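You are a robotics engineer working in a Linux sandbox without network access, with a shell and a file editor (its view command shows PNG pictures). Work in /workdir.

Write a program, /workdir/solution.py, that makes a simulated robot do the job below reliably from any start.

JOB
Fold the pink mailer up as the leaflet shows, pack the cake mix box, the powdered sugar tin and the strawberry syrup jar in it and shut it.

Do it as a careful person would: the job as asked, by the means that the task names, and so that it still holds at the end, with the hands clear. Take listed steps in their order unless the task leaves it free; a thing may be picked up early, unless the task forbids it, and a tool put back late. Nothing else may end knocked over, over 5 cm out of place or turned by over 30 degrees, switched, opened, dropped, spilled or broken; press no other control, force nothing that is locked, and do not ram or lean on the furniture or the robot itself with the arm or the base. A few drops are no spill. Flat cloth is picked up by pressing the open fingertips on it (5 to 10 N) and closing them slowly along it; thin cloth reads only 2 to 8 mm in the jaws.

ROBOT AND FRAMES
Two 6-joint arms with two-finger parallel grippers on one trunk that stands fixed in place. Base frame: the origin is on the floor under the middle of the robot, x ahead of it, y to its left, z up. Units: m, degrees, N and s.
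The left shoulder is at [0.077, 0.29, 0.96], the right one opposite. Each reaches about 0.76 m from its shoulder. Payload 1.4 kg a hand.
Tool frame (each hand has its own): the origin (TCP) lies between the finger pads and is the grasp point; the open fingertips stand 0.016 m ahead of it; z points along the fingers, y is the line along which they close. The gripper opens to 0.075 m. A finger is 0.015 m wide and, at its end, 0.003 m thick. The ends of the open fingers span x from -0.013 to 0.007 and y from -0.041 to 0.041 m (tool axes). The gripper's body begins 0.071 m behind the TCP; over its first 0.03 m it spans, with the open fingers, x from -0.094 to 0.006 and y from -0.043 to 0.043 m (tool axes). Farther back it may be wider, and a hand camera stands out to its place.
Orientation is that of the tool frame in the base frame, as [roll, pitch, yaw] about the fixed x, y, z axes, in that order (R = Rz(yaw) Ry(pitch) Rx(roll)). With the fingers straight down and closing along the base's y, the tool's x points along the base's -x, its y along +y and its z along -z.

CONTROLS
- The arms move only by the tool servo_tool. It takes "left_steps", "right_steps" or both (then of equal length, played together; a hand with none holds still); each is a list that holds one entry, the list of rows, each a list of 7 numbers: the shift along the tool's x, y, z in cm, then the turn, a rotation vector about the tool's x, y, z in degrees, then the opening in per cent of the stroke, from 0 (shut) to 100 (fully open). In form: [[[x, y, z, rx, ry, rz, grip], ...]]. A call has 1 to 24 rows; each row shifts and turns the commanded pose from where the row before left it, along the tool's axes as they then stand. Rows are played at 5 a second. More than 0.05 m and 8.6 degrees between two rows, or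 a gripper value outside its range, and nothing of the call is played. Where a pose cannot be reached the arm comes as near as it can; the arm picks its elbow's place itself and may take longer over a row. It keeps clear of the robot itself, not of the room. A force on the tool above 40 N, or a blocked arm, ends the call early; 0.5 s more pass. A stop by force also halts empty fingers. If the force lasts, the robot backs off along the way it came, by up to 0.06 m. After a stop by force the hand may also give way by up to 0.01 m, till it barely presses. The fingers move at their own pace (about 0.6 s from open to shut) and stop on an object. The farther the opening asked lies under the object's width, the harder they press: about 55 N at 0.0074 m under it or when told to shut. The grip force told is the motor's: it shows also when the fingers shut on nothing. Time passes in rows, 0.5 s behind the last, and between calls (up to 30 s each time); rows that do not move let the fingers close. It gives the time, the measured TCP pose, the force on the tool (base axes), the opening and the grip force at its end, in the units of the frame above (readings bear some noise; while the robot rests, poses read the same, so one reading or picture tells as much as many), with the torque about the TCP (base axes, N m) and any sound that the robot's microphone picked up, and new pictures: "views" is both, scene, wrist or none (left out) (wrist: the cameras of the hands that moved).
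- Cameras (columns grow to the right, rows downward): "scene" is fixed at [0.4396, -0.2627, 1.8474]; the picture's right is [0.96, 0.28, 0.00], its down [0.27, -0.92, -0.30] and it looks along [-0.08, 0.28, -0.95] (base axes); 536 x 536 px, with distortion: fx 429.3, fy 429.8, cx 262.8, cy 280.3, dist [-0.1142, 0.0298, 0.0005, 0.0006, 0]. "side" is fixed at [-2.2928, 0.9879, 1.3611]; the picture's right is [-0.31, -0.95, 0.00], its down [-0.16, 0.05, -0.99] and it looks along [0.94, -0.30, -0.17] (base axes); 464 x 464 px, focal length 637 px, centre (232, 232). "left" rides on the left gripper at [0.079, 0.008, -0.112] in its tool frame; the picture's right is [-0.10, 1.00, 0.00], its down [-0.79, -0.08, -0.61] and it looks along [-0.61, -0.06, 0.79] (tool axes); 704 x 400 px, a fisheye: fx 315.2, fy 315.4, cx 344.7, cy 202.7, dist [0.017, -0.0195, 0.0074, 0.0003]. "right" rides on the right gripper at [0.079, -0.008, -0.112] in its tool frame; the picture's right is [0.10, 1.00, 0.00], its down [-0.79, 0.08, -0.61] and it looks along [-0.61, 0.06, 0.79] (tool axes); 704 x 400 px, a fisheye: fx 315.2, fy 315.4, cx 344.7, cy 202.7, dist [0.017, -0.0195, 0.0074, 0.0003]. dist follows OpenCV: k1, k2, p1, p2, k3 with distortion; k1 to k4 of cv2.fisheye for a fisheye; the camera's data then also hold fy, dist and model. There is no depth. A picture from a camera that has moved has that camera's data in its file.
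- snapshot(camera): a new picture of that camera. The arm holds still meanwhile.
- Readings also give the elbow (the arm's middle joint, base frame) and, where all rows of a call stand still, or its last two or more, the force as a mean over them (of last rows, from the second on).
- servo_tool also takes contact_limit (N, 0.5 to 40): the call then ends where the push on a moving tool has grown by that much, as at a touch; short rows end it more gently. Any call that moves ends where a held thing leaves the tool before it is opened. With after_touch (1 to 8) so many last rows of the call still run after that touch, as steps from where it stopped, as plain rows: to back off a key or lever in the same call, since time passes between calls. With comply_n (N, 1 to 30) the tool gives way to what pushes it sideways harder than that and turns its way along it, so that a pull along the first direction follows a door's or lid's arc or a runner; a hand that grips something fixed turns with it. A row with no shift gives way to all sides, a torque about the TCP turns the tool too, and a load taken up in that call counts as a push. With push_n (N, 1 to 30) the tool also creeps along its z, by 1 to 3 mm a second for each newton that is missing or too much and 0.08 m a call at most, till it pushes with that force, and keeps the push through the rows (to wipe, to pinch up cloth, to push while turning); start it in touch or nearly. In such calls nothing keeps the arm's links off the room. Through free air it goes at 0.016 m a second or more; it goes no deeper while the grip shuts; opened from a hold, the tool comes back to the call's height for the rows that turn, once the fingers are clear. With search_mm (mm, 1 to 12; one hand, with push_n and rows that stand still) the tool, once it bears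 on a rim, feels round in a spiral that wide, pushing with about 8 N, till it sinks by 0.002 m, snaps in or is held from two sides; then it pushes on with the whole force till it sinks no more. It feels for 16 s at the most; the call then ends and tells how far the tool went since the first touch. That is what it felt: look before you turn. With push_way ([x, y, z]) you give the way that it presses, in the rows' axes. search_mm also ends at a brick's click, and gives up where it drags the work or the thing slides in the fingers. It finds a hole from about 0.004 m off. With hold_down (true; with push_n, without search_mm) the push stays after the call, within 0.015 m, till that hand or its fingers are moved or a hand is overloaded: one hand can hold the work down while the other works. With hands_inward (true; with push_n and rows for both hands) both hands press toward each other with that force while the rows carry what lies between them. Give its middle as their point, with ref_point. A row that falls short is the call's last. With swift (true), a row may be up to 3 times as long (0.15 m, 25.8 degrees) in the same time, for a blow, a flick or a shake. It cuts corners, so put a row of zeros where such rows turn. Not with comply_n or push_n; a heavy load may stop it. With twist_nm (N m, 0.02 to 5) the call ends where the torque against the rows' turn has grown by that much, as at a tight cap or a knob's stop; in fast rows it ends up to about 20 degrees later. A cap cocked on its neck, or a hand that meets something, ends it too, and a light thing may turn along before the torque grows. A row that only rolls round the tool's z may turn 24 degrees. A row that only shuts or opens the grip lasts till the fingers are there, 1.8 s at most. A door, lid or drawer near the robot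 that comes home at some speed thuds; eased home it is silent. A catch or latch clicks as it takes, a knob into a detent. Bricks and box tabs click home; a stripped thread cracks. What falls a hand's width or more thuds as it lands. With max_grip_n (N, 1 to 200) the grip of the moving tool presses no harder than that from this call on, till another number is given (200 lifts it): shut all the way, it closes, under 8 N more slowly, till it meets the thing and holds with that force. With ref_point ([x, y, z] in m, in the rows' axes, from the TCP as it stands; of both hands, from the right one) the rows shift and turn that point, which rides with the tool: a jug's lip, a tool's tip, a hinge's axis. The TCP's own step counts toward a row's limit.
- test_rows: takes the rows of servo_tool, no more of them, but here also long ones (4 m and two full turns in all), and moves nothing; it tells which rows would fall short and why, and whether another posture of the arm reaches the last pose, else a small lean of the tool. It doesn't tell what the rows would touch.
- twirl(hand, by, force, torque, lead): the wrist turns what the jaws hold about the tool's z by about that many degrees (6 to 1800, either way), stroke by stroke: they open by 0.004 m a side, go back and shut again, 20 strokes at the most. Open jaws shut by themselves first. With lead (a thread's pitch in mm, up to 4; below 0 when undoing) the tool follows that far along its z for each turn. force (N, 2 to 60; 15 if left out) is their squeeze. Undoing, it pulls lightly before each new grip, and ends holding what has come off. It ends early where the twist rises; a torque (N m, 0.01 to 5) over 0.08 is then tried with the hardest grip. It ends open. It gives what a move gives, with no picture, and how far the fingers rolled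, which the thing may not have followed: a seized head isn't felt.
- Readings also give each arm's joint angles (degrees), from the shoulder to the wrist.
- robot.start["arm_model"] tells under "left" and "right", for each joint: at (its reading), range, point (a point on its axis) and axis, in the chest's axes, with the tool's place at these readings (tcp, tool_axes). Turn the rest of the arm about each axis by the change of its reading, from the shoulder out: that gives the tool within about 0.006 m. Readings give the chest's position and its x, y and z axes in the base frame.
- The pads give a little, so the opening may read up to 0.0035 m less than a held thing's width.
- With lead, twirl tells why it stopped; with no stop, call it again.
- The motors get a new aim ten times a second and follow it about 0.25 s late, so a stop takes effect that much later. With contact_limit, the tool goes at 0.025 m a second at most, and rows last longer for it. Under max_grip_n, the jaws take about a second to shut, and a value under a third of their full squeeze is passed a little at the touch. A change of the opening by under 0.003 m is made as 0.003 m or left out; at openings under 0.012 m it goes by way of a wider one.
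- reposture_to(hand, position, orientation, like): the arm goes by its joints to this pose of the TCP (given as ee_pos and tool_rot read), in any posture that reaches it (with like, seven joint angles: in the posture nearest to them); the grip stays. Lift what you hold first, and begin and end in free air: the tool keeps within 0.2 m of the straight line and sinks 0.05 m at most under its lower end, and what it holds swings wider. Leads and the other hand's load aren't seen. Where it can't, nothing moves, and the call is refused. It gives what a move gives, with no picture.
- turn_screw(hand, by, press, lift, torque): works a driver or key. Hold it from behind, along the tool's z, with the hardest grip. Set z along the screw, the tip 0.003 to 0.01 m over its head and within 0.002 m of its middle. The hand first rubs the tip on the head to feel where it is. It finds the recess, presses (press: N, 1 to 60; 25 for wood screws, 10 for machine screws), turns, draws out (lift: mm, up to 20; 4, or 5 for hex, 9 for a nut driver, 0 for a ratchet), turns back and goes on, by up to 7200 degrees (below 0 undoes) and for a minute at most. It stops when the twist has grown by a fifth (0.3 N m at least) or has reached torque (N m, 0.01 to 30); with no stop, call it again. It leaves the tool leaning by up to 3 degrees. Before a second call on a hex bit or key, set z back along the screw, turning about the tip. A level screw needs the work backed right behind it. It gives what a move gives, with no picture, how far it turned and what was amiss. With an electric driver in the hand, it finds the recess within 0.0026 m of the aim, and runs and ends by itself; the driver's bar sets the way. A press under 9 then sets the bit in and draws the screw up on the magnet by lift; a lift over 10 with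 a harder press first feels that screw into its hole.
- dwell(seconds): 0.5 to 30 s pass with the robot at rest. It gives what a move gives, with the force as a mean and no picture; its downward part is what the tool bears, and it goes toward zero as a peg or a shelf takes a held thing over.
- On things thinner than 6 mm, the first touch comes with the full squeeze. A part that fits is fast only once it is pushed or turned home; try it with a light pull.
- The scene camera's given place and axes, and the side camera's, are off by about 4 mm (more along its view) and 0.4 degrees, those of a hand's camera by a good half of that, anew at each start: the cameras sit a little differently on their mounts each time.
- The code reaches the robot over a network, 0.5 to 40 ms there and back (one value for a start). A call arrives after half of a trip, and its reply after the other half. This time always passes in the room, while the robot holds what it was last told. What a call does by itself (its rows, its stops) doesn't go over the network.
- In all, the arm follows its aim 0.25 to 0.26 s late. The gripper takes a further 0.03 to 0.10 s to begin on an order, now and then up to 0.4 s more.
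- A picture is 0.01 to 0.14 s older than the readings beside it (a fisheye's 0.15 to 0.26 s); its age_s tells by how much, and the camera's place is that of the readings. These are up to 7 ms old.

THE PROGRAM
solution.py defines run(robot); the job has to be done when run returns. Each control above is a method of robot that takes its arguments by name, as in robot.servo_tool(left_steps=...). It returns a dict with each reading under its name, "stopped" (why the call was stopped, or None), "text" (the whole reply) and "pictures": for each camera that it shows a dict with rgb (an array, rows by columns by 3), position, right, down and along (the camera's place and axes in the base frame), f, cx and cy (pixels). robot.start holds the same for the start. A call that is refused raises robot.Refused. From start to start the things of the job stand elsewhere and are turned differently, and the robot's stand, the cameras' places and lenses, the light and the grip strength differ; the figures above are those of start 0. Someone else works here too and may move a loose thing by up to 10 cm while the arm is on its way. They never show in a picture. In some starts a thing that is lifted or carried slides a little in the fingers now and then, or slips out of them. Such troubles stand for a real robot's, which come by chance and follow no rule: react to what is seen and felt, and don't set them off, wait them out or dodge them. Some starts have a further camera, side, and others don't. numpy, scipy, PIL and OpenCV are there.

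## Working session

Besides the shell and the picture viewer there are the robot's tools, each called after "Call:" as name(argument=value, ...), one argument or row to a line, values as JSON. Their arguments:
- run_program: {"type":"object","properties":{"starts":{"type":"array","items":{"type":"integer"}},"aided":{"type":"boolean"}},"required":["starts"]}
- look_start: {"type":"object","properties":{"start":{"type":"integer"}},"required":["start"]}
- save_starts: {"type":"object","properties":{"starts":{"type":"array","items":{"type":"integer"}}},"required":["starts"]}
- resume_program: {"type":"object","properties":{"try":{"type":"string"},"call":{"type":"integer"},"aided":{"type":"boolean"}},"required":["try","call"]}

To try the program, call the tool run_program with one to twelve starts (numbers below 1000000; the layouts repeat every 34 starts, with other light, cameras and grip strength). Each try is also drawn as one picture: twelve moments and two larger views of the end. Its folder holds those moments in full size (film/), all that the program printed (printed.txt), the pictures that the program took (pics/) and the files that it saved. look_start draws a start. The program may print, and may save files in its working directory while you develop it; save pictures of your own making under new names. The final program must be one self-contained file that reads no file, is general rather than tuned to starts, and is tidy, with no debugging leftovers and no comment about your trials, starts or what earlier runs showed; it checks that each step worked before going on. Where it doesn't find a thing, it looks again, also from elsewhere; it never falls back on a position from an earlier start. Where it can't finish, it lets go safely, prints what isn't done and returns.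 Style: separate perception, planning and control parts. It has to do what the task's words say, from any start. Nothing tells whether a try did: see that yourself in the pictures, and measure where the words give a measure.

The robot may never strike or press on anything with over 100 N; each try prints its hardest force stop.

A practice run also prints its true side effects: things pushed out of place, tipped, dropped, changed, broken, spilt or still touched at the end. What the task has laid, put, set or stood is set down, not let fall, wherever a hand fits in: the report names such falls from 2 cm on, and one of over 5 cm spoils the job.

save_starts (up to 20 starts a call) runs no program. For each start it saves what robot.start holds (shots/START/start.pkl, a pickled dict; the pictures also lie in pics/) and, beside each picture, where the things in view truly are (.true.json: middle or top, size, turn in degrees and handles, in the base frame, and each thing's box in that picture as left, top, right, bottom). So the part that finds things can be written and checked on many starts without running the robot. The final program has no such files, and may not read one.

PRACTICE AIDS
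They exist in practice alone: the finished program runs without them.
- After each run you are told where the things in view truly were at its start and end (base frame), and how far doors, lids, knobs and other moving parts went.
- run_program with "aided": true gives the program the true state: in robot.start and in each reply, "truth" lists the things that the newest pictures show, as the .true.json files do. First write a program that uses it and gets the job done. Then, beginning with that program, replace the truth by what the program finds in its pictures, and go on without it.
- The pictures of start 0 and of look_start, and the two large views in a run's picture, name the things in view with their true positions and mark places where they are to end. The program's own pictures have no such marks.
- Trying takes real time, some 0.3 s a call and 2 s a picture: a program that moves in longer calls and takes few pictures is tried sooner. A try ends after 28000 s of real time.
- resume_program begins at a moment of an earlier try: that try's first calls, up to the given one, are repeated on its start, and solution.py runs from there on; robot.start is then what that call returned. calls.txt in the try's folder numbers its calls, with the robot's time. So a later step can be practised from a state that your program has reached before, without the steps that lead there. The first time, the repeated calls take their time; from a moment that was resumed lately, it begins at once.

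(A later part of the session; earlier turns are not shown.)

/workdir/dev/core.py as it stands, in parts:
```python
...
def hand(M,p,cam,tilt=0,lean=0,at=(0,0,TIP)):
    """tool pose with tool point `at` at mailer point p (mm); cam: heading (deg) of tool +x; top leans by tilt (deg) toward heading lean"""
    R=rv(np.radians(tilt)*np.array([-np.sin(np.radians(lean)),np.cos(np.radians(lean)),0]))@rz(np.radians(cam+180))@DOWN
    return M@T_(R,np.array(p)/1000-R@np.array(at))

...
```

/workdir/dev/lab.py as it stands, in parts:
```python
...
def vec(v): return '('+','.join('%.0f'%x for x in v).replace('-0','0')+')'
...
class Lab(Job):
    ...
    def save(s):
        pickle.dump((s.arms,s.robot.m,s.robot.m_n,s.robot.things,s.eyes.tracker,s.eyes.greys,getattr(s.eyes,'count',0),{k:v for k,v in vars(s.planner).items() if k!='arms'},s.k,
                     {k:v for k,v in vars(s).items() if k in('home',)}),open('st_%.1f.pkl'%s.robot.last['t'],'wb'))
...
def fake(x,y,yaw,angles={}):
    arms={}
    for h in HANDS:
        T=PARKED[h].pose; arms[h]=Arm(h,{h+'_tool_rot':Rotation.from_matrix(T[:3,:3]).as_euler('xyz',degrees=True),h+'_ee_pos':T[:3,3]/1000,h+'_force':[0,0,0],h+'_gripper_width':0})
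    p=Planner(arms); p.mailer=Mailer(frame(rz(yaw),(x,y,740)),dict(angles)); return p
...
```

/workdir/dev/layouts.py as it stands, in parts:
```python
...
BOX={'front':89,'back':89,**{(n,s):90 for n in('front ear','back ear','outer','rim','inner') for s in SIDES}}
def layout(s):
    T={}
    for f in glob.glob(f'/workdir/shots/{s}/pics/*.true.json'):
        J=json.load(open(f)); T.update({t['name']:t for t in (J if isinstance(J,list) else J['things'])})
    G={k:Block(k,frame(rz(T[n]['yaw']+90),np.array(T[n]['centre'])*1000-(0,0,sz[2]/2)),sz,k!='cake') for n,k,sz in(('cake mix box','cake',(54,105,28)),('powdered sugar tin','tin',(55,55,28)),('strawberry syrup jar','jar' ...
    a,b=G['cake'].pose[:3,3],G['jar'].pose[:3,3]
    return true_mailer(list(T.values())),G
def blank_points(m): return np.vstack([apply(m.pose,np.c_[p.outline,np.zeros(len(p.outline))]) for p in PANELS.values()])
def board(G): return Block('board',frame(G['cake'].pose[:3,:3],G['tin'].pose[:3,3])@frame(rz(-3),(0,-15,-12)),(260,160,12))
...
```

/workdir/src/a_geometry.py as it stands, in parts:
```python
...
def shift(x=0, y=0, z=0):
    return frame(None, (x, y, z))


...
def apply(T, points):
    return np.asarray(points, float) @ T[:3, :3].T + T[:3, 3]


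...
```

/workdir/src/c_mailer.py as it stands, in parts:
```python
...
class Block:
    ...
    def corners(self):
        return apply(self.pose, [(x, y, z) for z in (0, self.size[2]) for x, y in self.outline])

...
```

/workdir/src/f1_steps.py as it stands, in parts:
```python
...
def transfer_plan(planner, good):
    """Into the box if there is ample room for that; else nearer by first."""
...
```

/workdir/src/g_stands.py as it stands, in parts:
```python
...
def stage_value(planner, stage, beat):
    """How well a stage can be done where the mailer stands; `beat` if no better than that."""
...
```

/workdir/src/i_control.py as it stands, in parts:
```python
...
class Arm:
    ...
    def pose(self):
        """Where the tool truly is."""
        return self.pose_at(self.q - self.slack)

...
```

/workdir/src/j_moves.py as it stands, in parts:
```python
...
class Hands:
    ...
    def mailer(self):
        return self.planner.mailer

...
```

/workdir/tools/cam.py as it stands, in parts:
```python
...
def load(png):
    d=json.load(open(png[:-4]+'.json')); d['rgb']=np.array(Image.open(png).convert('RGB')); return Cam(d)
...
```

Call:
resume_program(
  try="072_start22",
  call=360,
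  aided=true,
)

```text
start 22: the program ran to its end; ended at 766 s after 129 calls; force stops 0; side effects: none; picture: runs/074_start22/film.png
truly, at the start (base frame, m): pink mailer middle [0.404, 0.204, 0.741], turned -93.0 degrees; cake mix box middle [0.551, -0.144, 0.766], turned 13.0 degrees; pink mailer inside top [0.408, 0.204, 0.743], turned -93.0 degrees; powdered sugar tin middle [0.552, -0.235, 0.766], turned -2.0 degrees; strawberry syrup jar middle [0.596, -0.311, 0.773], turned 10.0 degrees; pink mailer right front ear middle [0.295, 0.075, 0.741], turned to -0.0 degrees (shut 90.0, open 0.0); pink mailer right outer wall middle [0.396, 0.06, 0.741], turned to 0.0 degrees (shut 90.0, open 0.0); pink mailer front wall middle [0.301, 0.21, 0.741], turned to 0.0 degrees (shut 90.0, open 0.0); pink mailer right wall top middle [0.394, 0.02, 0.741], turned to 0.0 degrees (shut 90.0, open 0.0); pink mailer right inner wall middle [0.392, -0.019, 0.741], turned to 0.0 degrees (shut 90.0, open 0.0); pink mailer right back ear middle [0.498, 0.064, 0.741], turned to 0.0 degrees (shut 90.0, open 0.0); pink mailer back wall middle [0.507, 0.199, 0.741], turned to -0.0 degrees (shut 90.0, open 0.0); pink mailer left front ear middle [0.31, 0.345, 0.741], turned to -0.0 degrees (shut 90.0, open 0.0); pink mailer left outer wall middle [0.412, 0.349, 0.741], turned to 0.0 degrees (shut 90.0, open 0.0); small goods board middle [0.566, -0.227, 0.746], turned 10.0 degrees; pink mailer right lid wing middle [0.602, 0.069, 0.741], turned to 0.0 degrees (shut 90.0, open 0.0)
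truly, at the end (base frame, m): pink mailer middle [0.376, 0.095, 0.741], turned -89.0 degrees; cake mix box middle [0.384, 0.124, 0.757], turned 3.0 degrees; pink mailer inside top [0.38, 0.095, 0.743], turned -89.0 degrees; powdered sugar tin middle [0.414, 0.065, 0.757], turned -9.0 degrees; strawberry syrup jar middle [0.353, 0.057, 0.764], turned 3.0 degrees; pink mailer right wall top middle [0.377, -0.01, 0.815], turned to 80.5 degrees (shut 90.0, open 0.0); pink mailer right front ear middle [0.341, -0.01, 0.777], turned to 89.6 degrees (shut 90.0, open 0.0); pink mailer left wall top middle [0.375, 0.201, 0.814], turned to 91.4 degrees (shut 90.0, open 0.0); pink mailer right outer wall middle [0.377, -0.013, 0.778], turned to 89.7 degrees (shut 90.0, open 0.0); pink mailer right inner wall middle [0.377, -0.006, 0.78], turned to 98.9 degrees (shut 90.0, open 0.0); pink mailer tuck flap middle [0.446, 0.096, 0.977], turned to 0.0 degrees (shut 90.0, open 0.0); pink mailer right lid wing middle [0.446, -0.029, 0.88], turned to 0.1 degrees (shut 90.0, open 0.0); pink mailer left lid wing middle [0.444, 0.221, 0.88], turned to -1.2 degrees (shut 90.0, open 0.0); pink mailer lid middle [0.444, 0.096, 0.879], turned to -0.3 degrees (shut 90.0, open 0.0); pink mailer left front ear middle [0.339, 0.2, 0.777], turned to 89.6 degrees (shut 90.0, open 0.0); pink mailer right back ear middle [0.414, -0.009, 0.777], turned to 89.6 degrees (shut 90.0, open 0.0)
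truly, parts that move: pink mailer right front ear turns from 90 (shut) to 0 (open) degrees: -0 at the start, -0 to 89.9 on the way, 89.6 at the end; pink mailer right outer wall turns from 90 (shut) to 0 (open) degrees: 0 at the start, 0 to 90.3 on the way, 89.7 at the end; pink mailer front wall turns from 90 (shut) to 0 (open) degrees: 0 at the start, 0 to 89.2 on the way, 89.2 at the end; pink mailer right wall top turns from 90 (shut) to 0 (open) degrees: 0 at the start, 0 to 82 on the way, 80.5 at the end; pink mailer right inner wall turns from 90 (shut) to 0 (open) degrees: 0 at the start, 0 to 98.9 on the way, 98.9 at the end; pink mailer right back ear turns from 90 (shut) to 0 (open) degrees: 0 at the start, 0 to 89.9 on the way, 89.6 at the end; pink mailer back wall turns from 90 (shut) to 0 (open) degrees: -0 at the start, -0 to 89.5 on the way, 89.5 at the end; pink mailer left front ear turns from 90 (shut) to 0 (open) degrees: -0 at the start, -0 to 91.9 on the way, 89.6 at the end
```

```bash
cd /workdir && tools/log | grep -v " x(" | cut -c1-170
```

```text
resume 593.5 /st_593.5.pkl step 10
== 10 lock_side[-1] t=594 call 360 cpu 0
 -360  rollL 0.96 (-263,0,5) cam-79 lean(-35,-32)
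   079  d(-4,0,0) r.baea-8 r.ou-3 | M(381,96,-89) fr=88 ba=90 r.frea=90 r.baea=90 r.ou=90 r.ri=82 r.in=98 l.frea=92 l.baea=88 l.in=18
!! 623.9 row 7 (left hand): the held thing left the tool
     closed  L e(5,5,5) F(1,1,1) w14 R e(1,-5,-3) F(2,1,8) w8 | l.ri=70 l.in=108
     pressed  L e(2,1,4) F(-2,-6,26) w9 | l.ri=73 90.3/73.2/270.5
    634.8 heard: click, click
     pressed  L e(0,-1,0) F(-1,-2,24) w14 | l.ri=92 l.in=88 89.7/91.8/269.7
   080  r.baea-7 | 
== 11 pack[] t=648 call 400 cpu 4
   find tin 082r 0.70 (546,-235,-80) d(-6,0)
 -403  transfer tin 1.00 (331,175,23) cam-81 lean(6,-38) || (32,32,14) cam-90 lean(0,-38)
   find tin 083r 0.66 (545,-235,-80) d(-7,0)
     taken  R e(0,1,1) F(1,1,1) w54 | 
   084  r.baea-8 | 
     put  R e(-3,6,6) F(0,-1,0) w54 | 
   085  r.baea-7 | 
   find tin 086r 0.43 (407,68,-89) d(-7,3)
== 12 pack[] t=688 call 429 cpu 6
   find cake 087r 0.84 (545,-146,104) d(-6,-2)
 -432  transfer cake 1.00 (242,171,23) cam-76 lean(6,-25) || (-32,7,14) cam-90 lean(0,-26)
   find cake 088r 0.85 (547,-145,103) d(-4,-1)
     taken  R e(-1,-1,5) F(0,0,1) w52 | 
   089  r.baea-7 | 
     put  R e(-5,3,3) F(-1,-1,5) w52 | 
   090  r.baea-7 | 
   find cake 091r 0.77 (382,123,94) d(-2,-1)
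== 13 pack[] t=727 call 459 cpu 8
   find jar 092r 0.72 (589,-310,-80) d(-7,1)
 -462  transfer jar 1.00 (408,211,38) cam-81 lean(3,-21) || (37,-25,29) cam-90 lean(0,-21)
   find jar 093r 0.73 (592,-312,-80) d(-4,-1)
     taken  R e(-1,0,2) F(0,2,0) w42 | 
   094  r.baea-7 | 
     put  R e(1,1,4) F(0,-1,6) w42 | 
   095  r.frea+3 r.baea-7 | 
   find jar 096r 0.83 (354,60,-89) d(1,3)
== 14 fold[('wing', 1)] t=766 call 487 cpu 10
END t=766 M(376,95,-89.5) r.frea=90 r.ou=90 fr=89 r.ri=80 r.in=99 r.baea=90 ba=90 l.frea=90 l.ou=90 l.ri=91 l.baea=90 l.in=88
```

```bash
cd /workdir && tools/exp "'074_start22',487,stop=99,probe=1"
```

```text
(no output)
```

Call:
resume_program(
  try="074_start22",
  call=487,
  aided=true,
)

```text
start 22: the program ran to its end; ended at 766 s after 0 calls; force stops 0; side effects: none; picture: runs/075_start22/film.png
truly, at the start (base frame, m): pink mailer middle [0.404, 0.204, 0.741], turned -93.0 degrees; cake mix box middle [0.551, -0.144, 0.766], turned 13.0 degrees; pink mailer inside top [0.408, 0.204, 0.743], turned -93.0 degrees; powdered sugar tin middle [0.552, -0.235, 0.766], turned -2.0 degrees; strawberry syrup jar middle [0.596, -0.311, 0.773], turned 10.0 degrees; pink mailer right front ear middle [0.295, 0.075, 0.741], turned to -0.0 degrees (shut 90.0, open 0.0); pink mailer right outer wall middle [0.396, 0.06, 0.741], turned to 0.0 degrees (shut 90.0, open 0.0); pink mailer front wall middle [0.301, 0.21, 0.741], turned to 0.0 degrees (shut 90.0, open 0.0); pink mailer right wall top middle [0.394, 0.02, 0.741], turned to 0.0 degrees (shut 90.0, open 0.0); pink mailer right inner wall middle [0.392, -0.019, 0.741], turned to 0.0 degrees (shut 90.0, open 0.0); pink mailer right back ear middle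 [0.498, 0.064, 0.741], turned to 0.0 degrees (shut 90.0, open 0.0); pink mailer back wall middle [0.507, 0.199, 0.741], turned to -0.0 degrees (shut 90.0, open 0.0); pink mailer left front ear middle [0.31, 0.345, 0.741], turned to -0.0 degrees (shut 90.0, open 0.0); pink mailer left outer wall middle [0.412, 0.349, 0.741], turned to 0.0 degrees (shut 90.0, open 0.0); small goods board middle [0.566, -0.227, 0.746], turned 10.0 degrees; pink mailer right lid wing middle [0.602, 0.069, 0.741], turned to 0.0 degrees (shut 90.0, open 0.0)
truly, at the end (base frame, m): pink mailer middle [0.376, 0.095, 0.741], turned -89.0 degrees; cake mix box middle [0.384, 0.124, 0.757], turned 3.0 degrees; pink mailer inside top [0.38, 0.095, 0.743], turned -89.0 degrees; powdered sugar tin middle [0.414, 0.065, 0.757], turned -9.0 degrees; strawberry syrup jar middle [0.353, 0.057, 0.764], turned 3.0 degrees; pink mailer right wall top middle [0.377, -0.01, 0.815], turned to 80.5 degrees (shut 90.0, open 0.0); pink mailer right front ear middle [0.341, -0.01, 0.777], turned to 89.6 degrees (shut 90.0, open 0.0); pink mailer left wall top middle [0.375, 0.201, 0.814], turned to 91.4 degrees (shut 90.0, open 0.0); pink mailer right outer wall middle [0.377, -0.013, 0.778], turned to 89.7 degrees (shut 90.0, open 0.0); pink mailer right inner wall middle [0.377, -0.006, 0.78], turned to 98.9 degrees (shut 90.0, open 0.0); pink mailer tuck flap middle [0.446, 0.096, 0.977], turned to 0.0 degrees (shut 90.0, open 0.0); pink mailer right lid wing middle [0.446, -0.029, 0.88], turned to 0.1 degrees (shut 90.0, open 0.0); pink mailer left lid wing middle [0.444, 0.221, 0.88], turned to -1.2 degrees (shut 90.0, open 0.0); pink mailer lid middle [0.444, 0.096, 0.879], turned to -0.3 degrees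 (shut 90.0, open 0.0); pink mailer left front ear middle [0.339, 0.2, 0.777], turned to 89.6 degrees (shut 90.0, open 0.0); pink mailer right back ear middle [0.414, -0.009, 0.777], turned to 89.6 degrees (shut 90.0, open 0.0)
truly, parts that move: pink mailer right front ear turns from 90 (shut) to 0 (open) degrees: -0 at the start, -0 to 89.9 on the way, 89.6 at the end; pink mailer right outer wall turns from 90 (shut) to 0 (open) degrees: 0 at the start, 0 to 90.3 on the way, 89.7 at the end; pink mailer front wall turns from 90 (shut) to 0 (open) degrees: 0 at the start, 0 to 89.2 on the way, 89.2 at the end; pink mailer right wall top turns from 90 (shut) to 0 (open) degrees: 0 at the start, 0 to 82 on the way, 80.5 at the end; pink mailer right inner wall turns from 90 (shut) to 0 (open) degrees: 0 at the start, 0 to 98.9 on the way, 98.9 at the end; pink mailer right back ear turns from 90 (shut) to 0 (open) degrees: 0 at the start, 0 to 89.9 on the way, 89.6 at the end; pink mailer back wall turns from 90 (shut) to 0 (open) degrees: -0 at the start, -0 to 89.5 on the way, 89.5 at the end; pink mailer left front ear turns from 90 (shut) to 0 (open) degrees: -0 at the start, -0 to 91.9 on the way, 89.6 at the end
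```

```bash
cd /workdir && tools/log | grep -v " x(" | cut -c1-170
```

```text
resume 766.1 /st_766.1.pkl step 14
== 14 fold[('wing', 1)] t=766 call 487 cpu 0
c/k_job.py", line 24, in work
    step(*args)
    ~~~~^^^^^^^
  File "/workdir/src/k_job.py", line 94, in fold
    self.stand('box' if stage == 'wing' else stage)
    ~~~~~~~~~~^^^^^^^^^^^^^^^^^^^^^^^^^^^^^^^^^^^^^
  File "/workdir/src/k_job.py", line 78, in stand
    target = choose_stand(self.planner, stage)
  File "/workdir/src/g_stands.py", line 71, in choose_stand
    margin, weights = margins(planner, places), np.array([1, 1, 3])
                      ~~~~~~~^^^^^^^^^^^^^^^^^
  File "/workdir/src/g_stands.py", line 62, in margins
    return np.min([outside(carried(inverse(b.pose) @ poses, rim), b.edges).min(1) for b in planner.blocks if not b.packed], axis=0)
                                                                                                                 ^^^^^^^^
ValueError: The truth value of an array with more than one element is ambiguous. Use a.any() or a.all()

END t=766 M(376,95,-89.5) r.frea=90 r.ou=90 fr=89 r.ri=80 r.in=99 r.baea=90 ba=90 l.frea=90 l.ou=90 l.ri=91 l.baea=90 l.in=88
```

```bash
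cd /workdir && sed -i 's/if not b.packed\]/if b.packed is None]/' src/g_stands.py
```

```text
(no output)
```

Call:
resume_program(
  try="074_start22",
  call=487,
  aided=true,
)

```text
start 22: the program ran to its end; ended at 903 s after 79 calls; force stops 0; side effects: none; picture: runs/076_start22/film.png
truly, at the start (base frame, m): pink mailer middle [0.404, 0.204, 0.741], turned -93.0 degrees; cake mix box middle [0.551, -0.144, 0.766], turned 13.0 degrees; pink mailer inside top [0.408, 0.204, 0.743], turned -93.0 degrees; powdered sugar tin middle [0.552, -0.235, 0.766], turned -2.0 degrees; strawberry syrup jar middle [0.596, -0.311, 0.773], turned 10.0 degrees; pink mailer right front ear middle [0.295, 0.075, 0.741], turned to -0.0 degrees (shut 90.0, open 0.0); pink mailer right outer wall middle [0.396, 0.06, 0.741], turned to 0.0 degrees (shut 90.0, open 0.0); pink mailer front wall middle [0.301, 0.21, 0.741], turned to 0.0 degrees (shut 90.0, open 0.0); pink mailer right wall top middle [0.394, 0.02, 0.741], turned to 0.0 degrees (shut 90.0, open 0.0); pink mailer right inner wall middle [0.392, -0.019, 0.741], turned to 0.0 degrees (shut 90.0, open 0.0); pink mailer right back ear middle [0.498, 0.064, 0.741], turned to 0.0 degrees (shut 90.0, open 0.0); pink mailer back wall middle [0.507, 0.199, 0.741], turned to -0.0 degrees (shut 90.0, open 0.0); pink mailer left front ear middle [0.31, 0.345, 0.741], turned to -0.0 degrees (shut 90.0, open 0.0); pink mailer left outer wall middle [0.412, 0.349, 0.741], turned to 0.0 degrees (shut 90.0, open 0.0); small goods board middle [0.566, -0.227, 0.746], turned 10.0 degrees; pink mailer right lid wing middle [0.602, 0.069, 0.741], turned to 0.0 degrees (shut 90.0, open 0.0)
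truly, at the end (base frame, m): powdered sugar tin middle [0.407, 0.064, 0.757], turned -10.0 degrees; strawberry syrup jar middle [0.346, 0.056, 0.764], turned 3.0 degrees; pink mailer left wall top middle [0.37, 0.2, 0.814], turned to 91.3 degrees (shut 90.0, open 0.0); pink mailer left front ear middle [0.333, 0.2, 0.777], turned to 89.6 degrees (shut 90.0, open 0.0); pink mailer left outer wall middle [0.37, 0.203, 0.778], turned to 89.6 degrees (shut 90.0, open 0.0); pink mailer left lid wing middle [0.37, 0.191, 0.785], turned to 90.6 degrees (shut 90.0, open 0.0); pink mailer left inner wall middle [0.37, 0.196, 0.778], turned to 88.1 degrees (shut 90.0, open 0.0); pink mailer lid middle [0.371, 0.095, 0.812], turned to 91.0 degrees (shut 90.0, open 0.0); pink mailer front wall middle [0.303, 0.094, 0.778], turned to 89.3 degrees (shut 90.0, open 0.0); pink mailer tuck flap middle [0.306, 0.094, 0.777], turned to 88.7 degrees (shut 90.0, open 0.0); pink mailer back wall middle [0.436, 0.095, 0.778], turned to 91.0 degrees (shut 90.0, open 0.0); small goods board middle [0.566, -0.227, 0.746], turned 10.0 degrees; pink mailer right wall top middle [0.371, -0.011, 0.815], turned to 80.4 degrees (shut 90.0, open 0.0)
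truly, parts that move: pink mailer right front ear turns from 90 (shut) to 0 (open) degrees: -0 at the start, -0 to 89.6 on the way, 89.6 at the end; pink mailer right outer wall turns from 90 (shut) to 0 (open) degrees: 0 at the start, 0 to 89.7 on the way, 89.7 at the end; pink mailer front wall turns from 90 (shut) to 0 (open) degrees: 0 at the start, 0 to 90.6 on the way, 89.3 at the end; pink mailer right wall top turns from 90 (shut) to 0 (open) degrees: 0 at the start, 0 to 80.5 on the way, 80.4 at the end; pink mailer right inner wall turns from 90 (shut) to 0 (open) degrees: 0 at the start, 0 to 99 on the way, 99 at the end; pink mailer right back ear turns from 90 (shut) to 0 (open) degrees: 0 at the start, 0 to 89.6 on the way, 89.6 at the end; pink mailer back wall turns from 90 (shut) to 0 (open) degrees: -0 at the start, -0 to 91.1 on the way, 91 at the end; pink mailer left front ear turns from 90 (shut) to 0 (open) degrees: -0 at the start, -0 to 89.6 on the way, 89.6 at the end
```

```bash
cd /workdir && tools/log | grep -v " x(" | cut -c1-170
```

```text
resume 766.1 /st_766.1.pkl step 14
== 14 fold[('wing', 1)] t=766 call 487 cpu 0
 -487  wingRL 0.90 (142,96,135) cam-90 lean(25,0) || (-55,-66,52) cam-180 lean(-15,1)
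   097  d(-3,0,0) r.frea+3 r.baea-7 | M(376,95,-89) fr=89 ba=90 r.frea=90 r.baea=90 r.ou=90 r.ri=80 r.in=99 l.frea=90 l.baea=90 l.ou=90 l.ri=91 l.in=88
     sweep  R e(4,-1,-4) F(2,-3,0) w0 L e(0,0,-1) F(0,-1,13) w3 | li=-5 r.wi=166
   099  r.frea+3 r.baea-7 r.wi+3 | li=-2 r.wi=87
== 15 fold[('wing', -1)] t=799 call 501 cpu 10
 -501  wingLR 0.78 (-142,99,134) cam-90 lean(-25,0) || (75,-65,52) cam-0 lean(15,1)
   101  r.frea+3 r.baea-6 r.in-12 | 
     sweep  L e(-1,5,4) F(-2,-3,1) w0 R e(0,-2,0) F(2,0,11) w3 | li=-6 l.wi=172
   103  r.frea+4 r.baea-7 r.in-12 | li=-1 l.wi=91
== 16 close[] t=828 call 518 cpu 15
 -518  <laR 0.70 (35,77,249) cam-2 lean(42,2)
   105  r.frea+4 r.baea-7 r.in-12 | 
     twist  R e(0,1,-3) F(0,0,4) w2 | fl=82
     alone  L e(-3,-2,3) F(1,0,4) w71 R e(1,1,1) F(-1,1,-2) w30 | li=1 fl=85
     tuck  L e(-2,0,-6) F(1,-1,5) w68 | li=3 fl=121
     tuck  L e(-2,3,-6) F(1,2,1) w36 | li=2 fl=138
     tuck  L e(-1,1,0) F(1,2,3) w36 | M(369,94,-89) li=24
     tuck  L e(-1,0,3) F(-1,1,2) w36 | li=39 fl=137
     tuck  L e(-1,-2,-3) F(0,0,3) w36 | li=55 fl=135
     tuck  L e(-1,-2,-2) F(-1,2,2) w42 | li=65 fl=125
     tuck  L e(-2,-1,-2) F(1,2,-1) w46 | fl=113
     tuck  L e(-1,1,1) F(-1,0,2) w50 | li=67 fl=105
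     tuck  L e(-1,1,-2) F(0,-1,2) w56 | li=77 fl=100
     tuck  L e(-2,2,1) F(1,2,2) w56 | li=86 fl=94 r.wi=89
     tuck  L e(-5,-7,-8) F(1,2,7) w57 | li=91 fl=89
   106  c(-8,0,0) r.frea+5 r.baea-7 r.in-12 r.wi-3 | 
END t=903 M(371,95,-89.6) r.frea=90 r.ou=90 fr=89 r.ri=80 r.in=99 r.baea=90 ba=91 l.frea=90 l.ou=90 r.wi=89 l.ri=91 l.baea=90 l.in=88 li=91 l.wi=91 fl=89
```

```bash
cd /workdir && ls runs/076_start22/film | tail -4
python3 -c "
from PIL import Image; im=Image.open('runs/076_start22/film.png'); print(im.size); w,h=im.size; im.crop((0,h-w//2,w,h)).resize((900,450)).save('v/end.png')"
```

```text
08_887s.png
09_889s.png
10_892s.png
11_903s.png
(1280, 1000)
```

View /workdir/v/end.png

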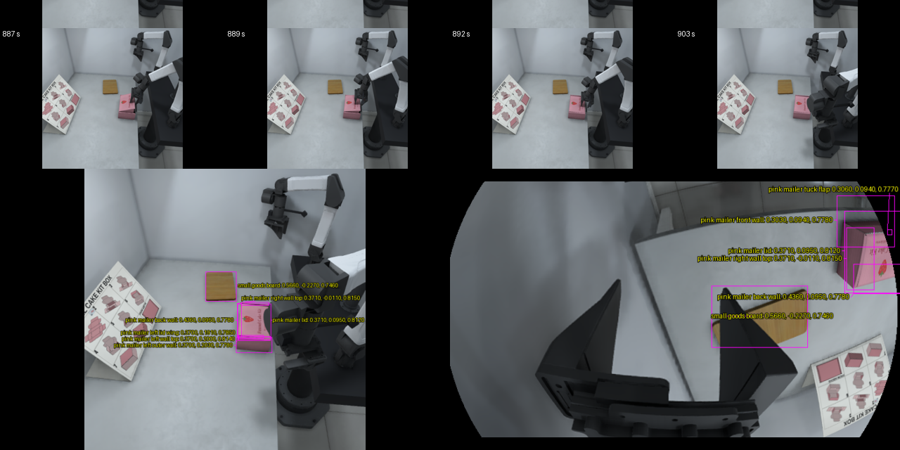

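```bash
cd /workdir && cat dev/layouts.py tools/packs.py /tmp/st.py | cut -c1-220
```

```text
from lab import *
import json
BOX={'front':89,'back':89,**{(n,s):90 for n in('front ear','back ear','outer','rim','inner') for s in SIDES}}
def layout(s):
    T={}
    for f in glob.glob(f'/workdir/shots/{s}/pics/*.true.json'):
        J=json.load(open(f)); T.update({t['name']:t for t in (J if isinstance(J,list) else J['things'])})
    G={k:Block(k,frame(rz(T[n]['yaw']+90),np.array(T[n]['centre'])*1000-(0,0,sz[2]/2)),sz,k!='cake') for n,k,sz in(('cake mix box','cake',(54,105,28)),('powdered sugar tin','tin',(55,55,28)),('strawberry syrup jar','jar'
    a,b=G['cake'].pose[:3,3],G['jar'].pose[:3,3]
    return true_mailer(list(T.values())),G
def blank_points(m): return np.vstack([apply(m.pose,np.c_[p.outline,np.zeros(len(p.outline))]) for p in PANELS.values()])
def board(G): return Block('board',frame(G['cake'].pose[:3,:3],G['tin'].pose[:3,3])@frame(rz(-3),(0,-15,-12)),(260,160,12))
def table(m,G): return ConvexHull(np.vstack([blank_points(m),board(G).corners()])[:,:2]).equations
import sys; sys.path.insert(0,'/workdir/dev')
from layouts import *
for s in map(int,sys.argv[1:]):
    m,G=layout(s); p=fake(403,126,-88,BOX); p.blocks=list(G.values())+[board(G)]; p.table=table(m,G); o=''; t=time.time()
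    for g in sorted(G.values(),key=lambda g:np.linalg.norm(g.pose[:2,3]-(60,-300))):
        op,v=p.best(pack_options(p.mailer,g),floor=.3)
        if op: o+=' %s %s%.1f'%(g.name[0],op[1][0],v)
        else:
            op,v=fetch_plan(p,g); o+=' %s F%.1f'%(g.name[0],v)+(op[1][0]+vec(op[4][:2,3]) if op else 'NONE')
        p.blocks.remove(g)
        if op: p.blocks.append(g.at(p.mailer.pose@shift(*PLACES[g.name][0],3)))
    print(s,o,'%.0fs'%(time.time()-t))
import sys; sys.path[:0]=['/workdir/dev','/workdir/tools']
from layouts import *
L=pickle.load(open('/workdir/dev/leaflets.pkl','rb'))
for s in map(int,sys.argv[1:]):
    m,G=layout(s); p=fake(0,0,0); p.mailer=Mailer(m.pose); p.blocks=[LEAFLET.at(L[s]),board(G),*G.values()]; t=time.time()
    p.table=ConvexHull(np.vstack([blank_points(m)]+[b.corners() for b in p.blocks])[:,:2]).equations; print(s,vec(place_of(m.pose)),end=' ')
    for stage,A in [('inner',{('inner',k):18 for k in SIDES}),('front',{'front':87,**{('front ear',k):-25 for k in SIDES}}),('back ear',{('back ear',k):87 for k in SIDES}),('front ear',{('front ear',k):87 for k in SIDES}
        T=choose_stand(p,stage); n=0; worst=99
        if T is not None:
            while max(np.divide(apart(p.mailer.pose,T),(7,2.2)))>1 and n<7:
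                N=next_stop(p,T); worst=min(worst,margins(p,np.linspace(place_of(p.mailer.pose),place_of(N),8)).min()); p.mailer=replace(p.mailer,pose=N); n+=1
        print(stage[:2]+stage[-1],'%sx%d m%.0f/%.0f'%(vec(place_of(T)),n,margins(p,[place_of(T)])[0],worst) if T is not None else '','%.2f'%stage_value(p,stage,-.6),end=' |'); p.mailer=p.mailer.bent(A)
    print(' %.0fs'%(time.time()-t),flush=True)
```

```bash
cd /workdir && cat > /tmp/lay.py <<'E'
import sys; sys.path[:0]=['/workdir/dev','/workdir/tools']
from layouts import *
L=pickle.load(open('/workdir/dev/leaflets.pkl','rb')); tiles=[]
for s in map(int,sys.argv[1:]):
    m,G=layout(s); im=np.full((330,440,3),255,np.uint8); P=lambda p:np.int32(np.c_[220-np.array(p)[:,1]*.3,315-np.array(p)[:,0]*.3])
    for p in PANELS.values(): cv2.polylines(im,[P(apply(m.pose,np.c_[p.outline,np.zeros(len(p.outline))]))],True,(255,100,180))
    for b,c in [(LEAFLET.at(L[s]),(0,0,0)),(board(G),(150,100,0)),(G['cake'],(0,150,0)),(G['tin'],(0,0,255)),(G['jar'],(255,0,0))]: cv2.polylines(im,[P(b.corners()[:len(b.outline)])],True,c)
    for h in HANDS: c=tuple(P([MOUNT[h]])[0].tolist()); cv2.circle(im,c,4,(0,0,0),-1); cv2.circle(im,c,int(680*.3),(190,190,190))
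    cv2.circle(im,tuple(P([CENTRE])[0].tolist()),3,(255,0,255),-1)
    cv2.putText(im,'%d '%s+' '.join('%s%.0f'%(k[0],min(np.linalg.norm(g.pose[:2,3]-MOUNT[h][:2]) for h in HANDS)) for k,g in G.items()),(3,14),0,.5,(0,0,0)); tiles.append(im)
Image.fromarray(np.vstack([np.hstack(tiles[i:i+3]) for i in range(0,len(tiles),3)])).save('/workdir/v/lay.png')
E
python3 /tmp/lay.py 9 17 19 23 24 25 0 15 14
```

```text
(no output)
```

View /workdir/v/lay.png

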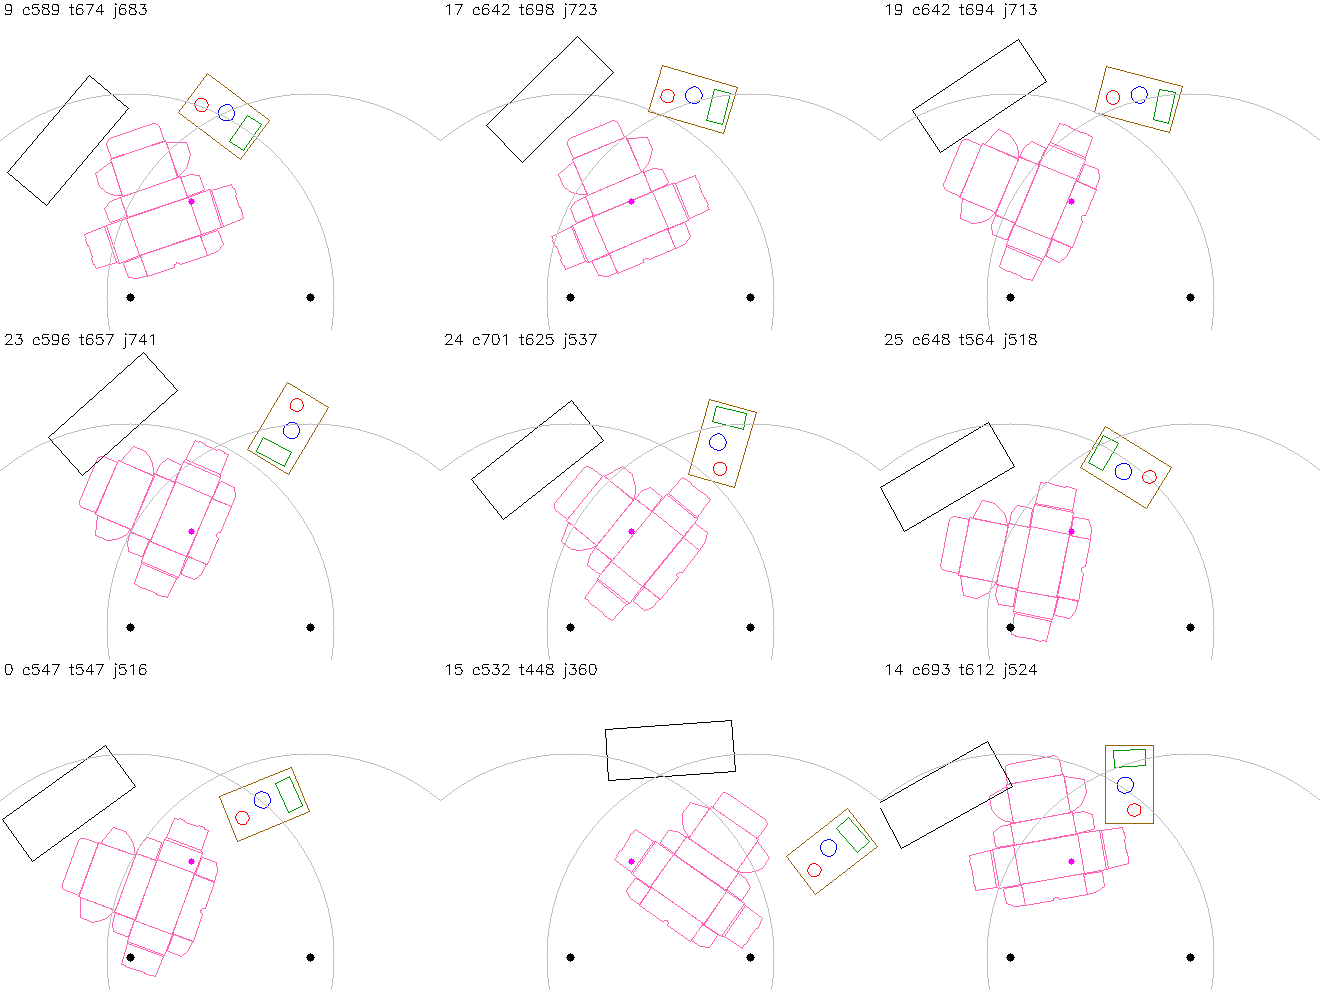

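```bash
cd /workdir && cat > tools/packs.py <<'E'
"""packs.py STARTS: transfer plans for each layout"""
import sys; sys.path.insert(0,'/workdir/dev')
from layouts import *
L=pickle.load(open('/workdir/dev/leaflets.pkl','rb'))
for s in map(int,sys.argv[1:]):
    m,G=layout(s); p=fake(385,95,-88,BOX); p.blocks=[LEAFLET.at(L[s]),board(G),*G.values()]; o=''; t=time.time()
    p.table=ConvexHull(np.vstack([blank_points(m)]+[b.corners() for b in p.blocks])[:,:2]).equations
    for g in sorted(G.values(),key=lambda g:min(np.linalg.norm(g.pose[:3,3]-MOUNT[h]) for h in HANDS)):
        o+=' | %s%.0f'%(g.name[0],min(np.linalg.norm(g.pose[:2,3]-MOUNT[h][:2]) for h in HANDS))
        try:
            pl=transfer_plan(p,g); op=pl.options[0]; o+=' %s%s %.2f'%('P' if op.make is pack_ways else 'F',op.hand[0],pl.value)
            if op.make is not pack_ways: o+=' cost%.2f'%op.cost+vec(op.args[3][:2,3])
        except Trouble: o+=' NONE'
        g.pose=p.mailer.pose@shift(*PLACES[g.name][0],3)
    print(s,o,'%.0fs'%(time.time()-t),flush=True)
E
export OMP_NUM_THREADS=1; (timeout 550 python3 tools/packs.py 9 17 19 23 6 13 > /tmp/p1 &  timeout 550 python3 tools/packs.py 24 25 14 28 33 0 15 > /tmp/p2; wait); cat /tmp/p1 /tmp/p2
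```

```text
9  | c589 NONE | t674 Fr 0.85 cost0.15(440,-80) | j683 NONE 2s
17  | c642 Fr 0.87 cost0.13(520,-140) | t698 NONE | j723 NONE 2s
19  | c642 Fr 0.87 cost0.13(540,-100) | t694 Fr 0.85 cost0.15(540,-100) | j713 NONE 1s
23  | c596 Fr 0.87 cost0.13(520,-120) | t657 Pr 0.92 | j741 NONE 1s
6  | j513 Pr 1.00 | t568 Pr 1.00 | c655 Fr 0.42 cost0.58(560,-140) 1s
13  | c524 Fl 0.05 cost0.93(460,420) | t614 Pr 1.00 | j679 Fr 0.85 cost0.15(560,-80) 1s
24  | j537 Pr 1.00 | t625 Pr 1.00 | c701 Fr 0.03 cost0.97(600,-200) 1s
25  | j518 Pr 1.00 | t564 Pr 1.00 | c648 Fr 0.41 cost0.59(560,-140) 1s
14  | j524 Pr 1.00 | t612 Pr 1.00 | c693 Fr 0.03 cost0.97(560,-120) 1s
28  | j544 Pr 1.00 | t624 Pr 1.00 | c684 Fr 0.24 cost0.62(580,-80) 0s
33  | j590 Pr 0.90 | t661 Pr 0.92 | c705 NONE 1s
0  | j516 Pr 0.89 | c547 Pr 1.00 | t547 Pr 1.00 0s
15  | j360 Pr 1.00 | t448 Pr 1.00 | c532 Fr 0.80 cost0.20(500,-300) 0s
```

```bash
cd /workdir && cat > tools/fmap.py <<'E'
"""fmap.py STAGE X0 X1 DX: stage value over (yaw, y, x)"""
import sys; sys.path.insert(0,'/workdir/dev')
from layouts import *
A={}; before={}
for stage,a in [('inner',{('inner',k):18 for k in SIDES}),('front',{'front':87,**{('front ear',k):-25 for k in SIDES}}),('back ear',{('back ear',k):87 for k in SIDES}),('front ear',{('front ear',k):87 for k in SIDES}),('crank',{**BOX,**{(n,-1):0 for n in('outer','rim')},('inner',-1):18}),('box',{})]:
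    before[stage]=dict(A); A.update(a)
if __name__=='__main__':
    stage=sys.argv[1]; xs=range(*map(int,sys.argv[2:5])); ys=eval(sys.argv[5]); print(stage,'x',*xs,'; y',ys); STAGES[stage]=(.9,0)
    for yaw in eval(sys.argv[6]):
        print('%4d'%yaw,*[''.join('.-0123456789'[int(np.clip(np.floor(v*10)+2,1,11)) if v>-.3 else 0] for v in [stage_value(fake(x,y,yaw,before[stage]),stage,-.3) for x in xs]) for y in ys],sep=' | ',flush=True)
E
export OMP_NUM_THREADS=1; (timeout 570 python3 tools/fmap.py crank 330 500 15 "(-50,0,75,150,225,300,350)" "range(-110,-39,10)" > /tmp/p1 &  timeout 570 python3 tools/fmap.py front 300 460 20 "(0,100,200,300)" "range(-110,-39,10)" > /tmp/p2; wait); cat /tmp/p1 /tmp/p2
```

```text
crank x 330 345 360 375 390 405 420 435 450 465 480 495 ; y (-50, 0, 75, 150, 225, 300, 350)
-110 | ............ | ............ | ............ | .....--..... | .....--..... | ............ | ............
-100 | ............ | ...--....... | ..-0---..... | ..-10---.... | ..021---.... | ............ | ............
 -90 | ..---....... | ..10---..... | .-121---.... | .-1210---... | .-2211---... | ............ | ............
 -80 | ...-0--..... | ...-10--.... | ...-120---.. | ...-1210--.. | ...-1210--.. | ............ | ............
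 -70 | ....-20--... | ....-120--.. | .....-220--. | .....-221--- | .....-210-.. | ............ | ............
front x 300 320 340 360 380 400 420 440 ; y (0, 100, 200, 300)
-110 | ..688888 | ..678888 | .0688888 | .0677411
-100 | ...08887 | ...-7887 | ...77888 | ..-61211
 -90 | ....6877 | ....6887 | ....7888 | ....10--
 -80 | ...08877 | ...-8887 | ...-8888 | ....-...
 -70 | ..688888 | ..-68888 | ...6887- | ........
 -60 | 27999888 | 27888888 | .04883-. | ........
 -50 | 79999999 | 99998884 | 8883.... | ........
 -40 | 88888999 | 89999971 | 83...... | ........
```

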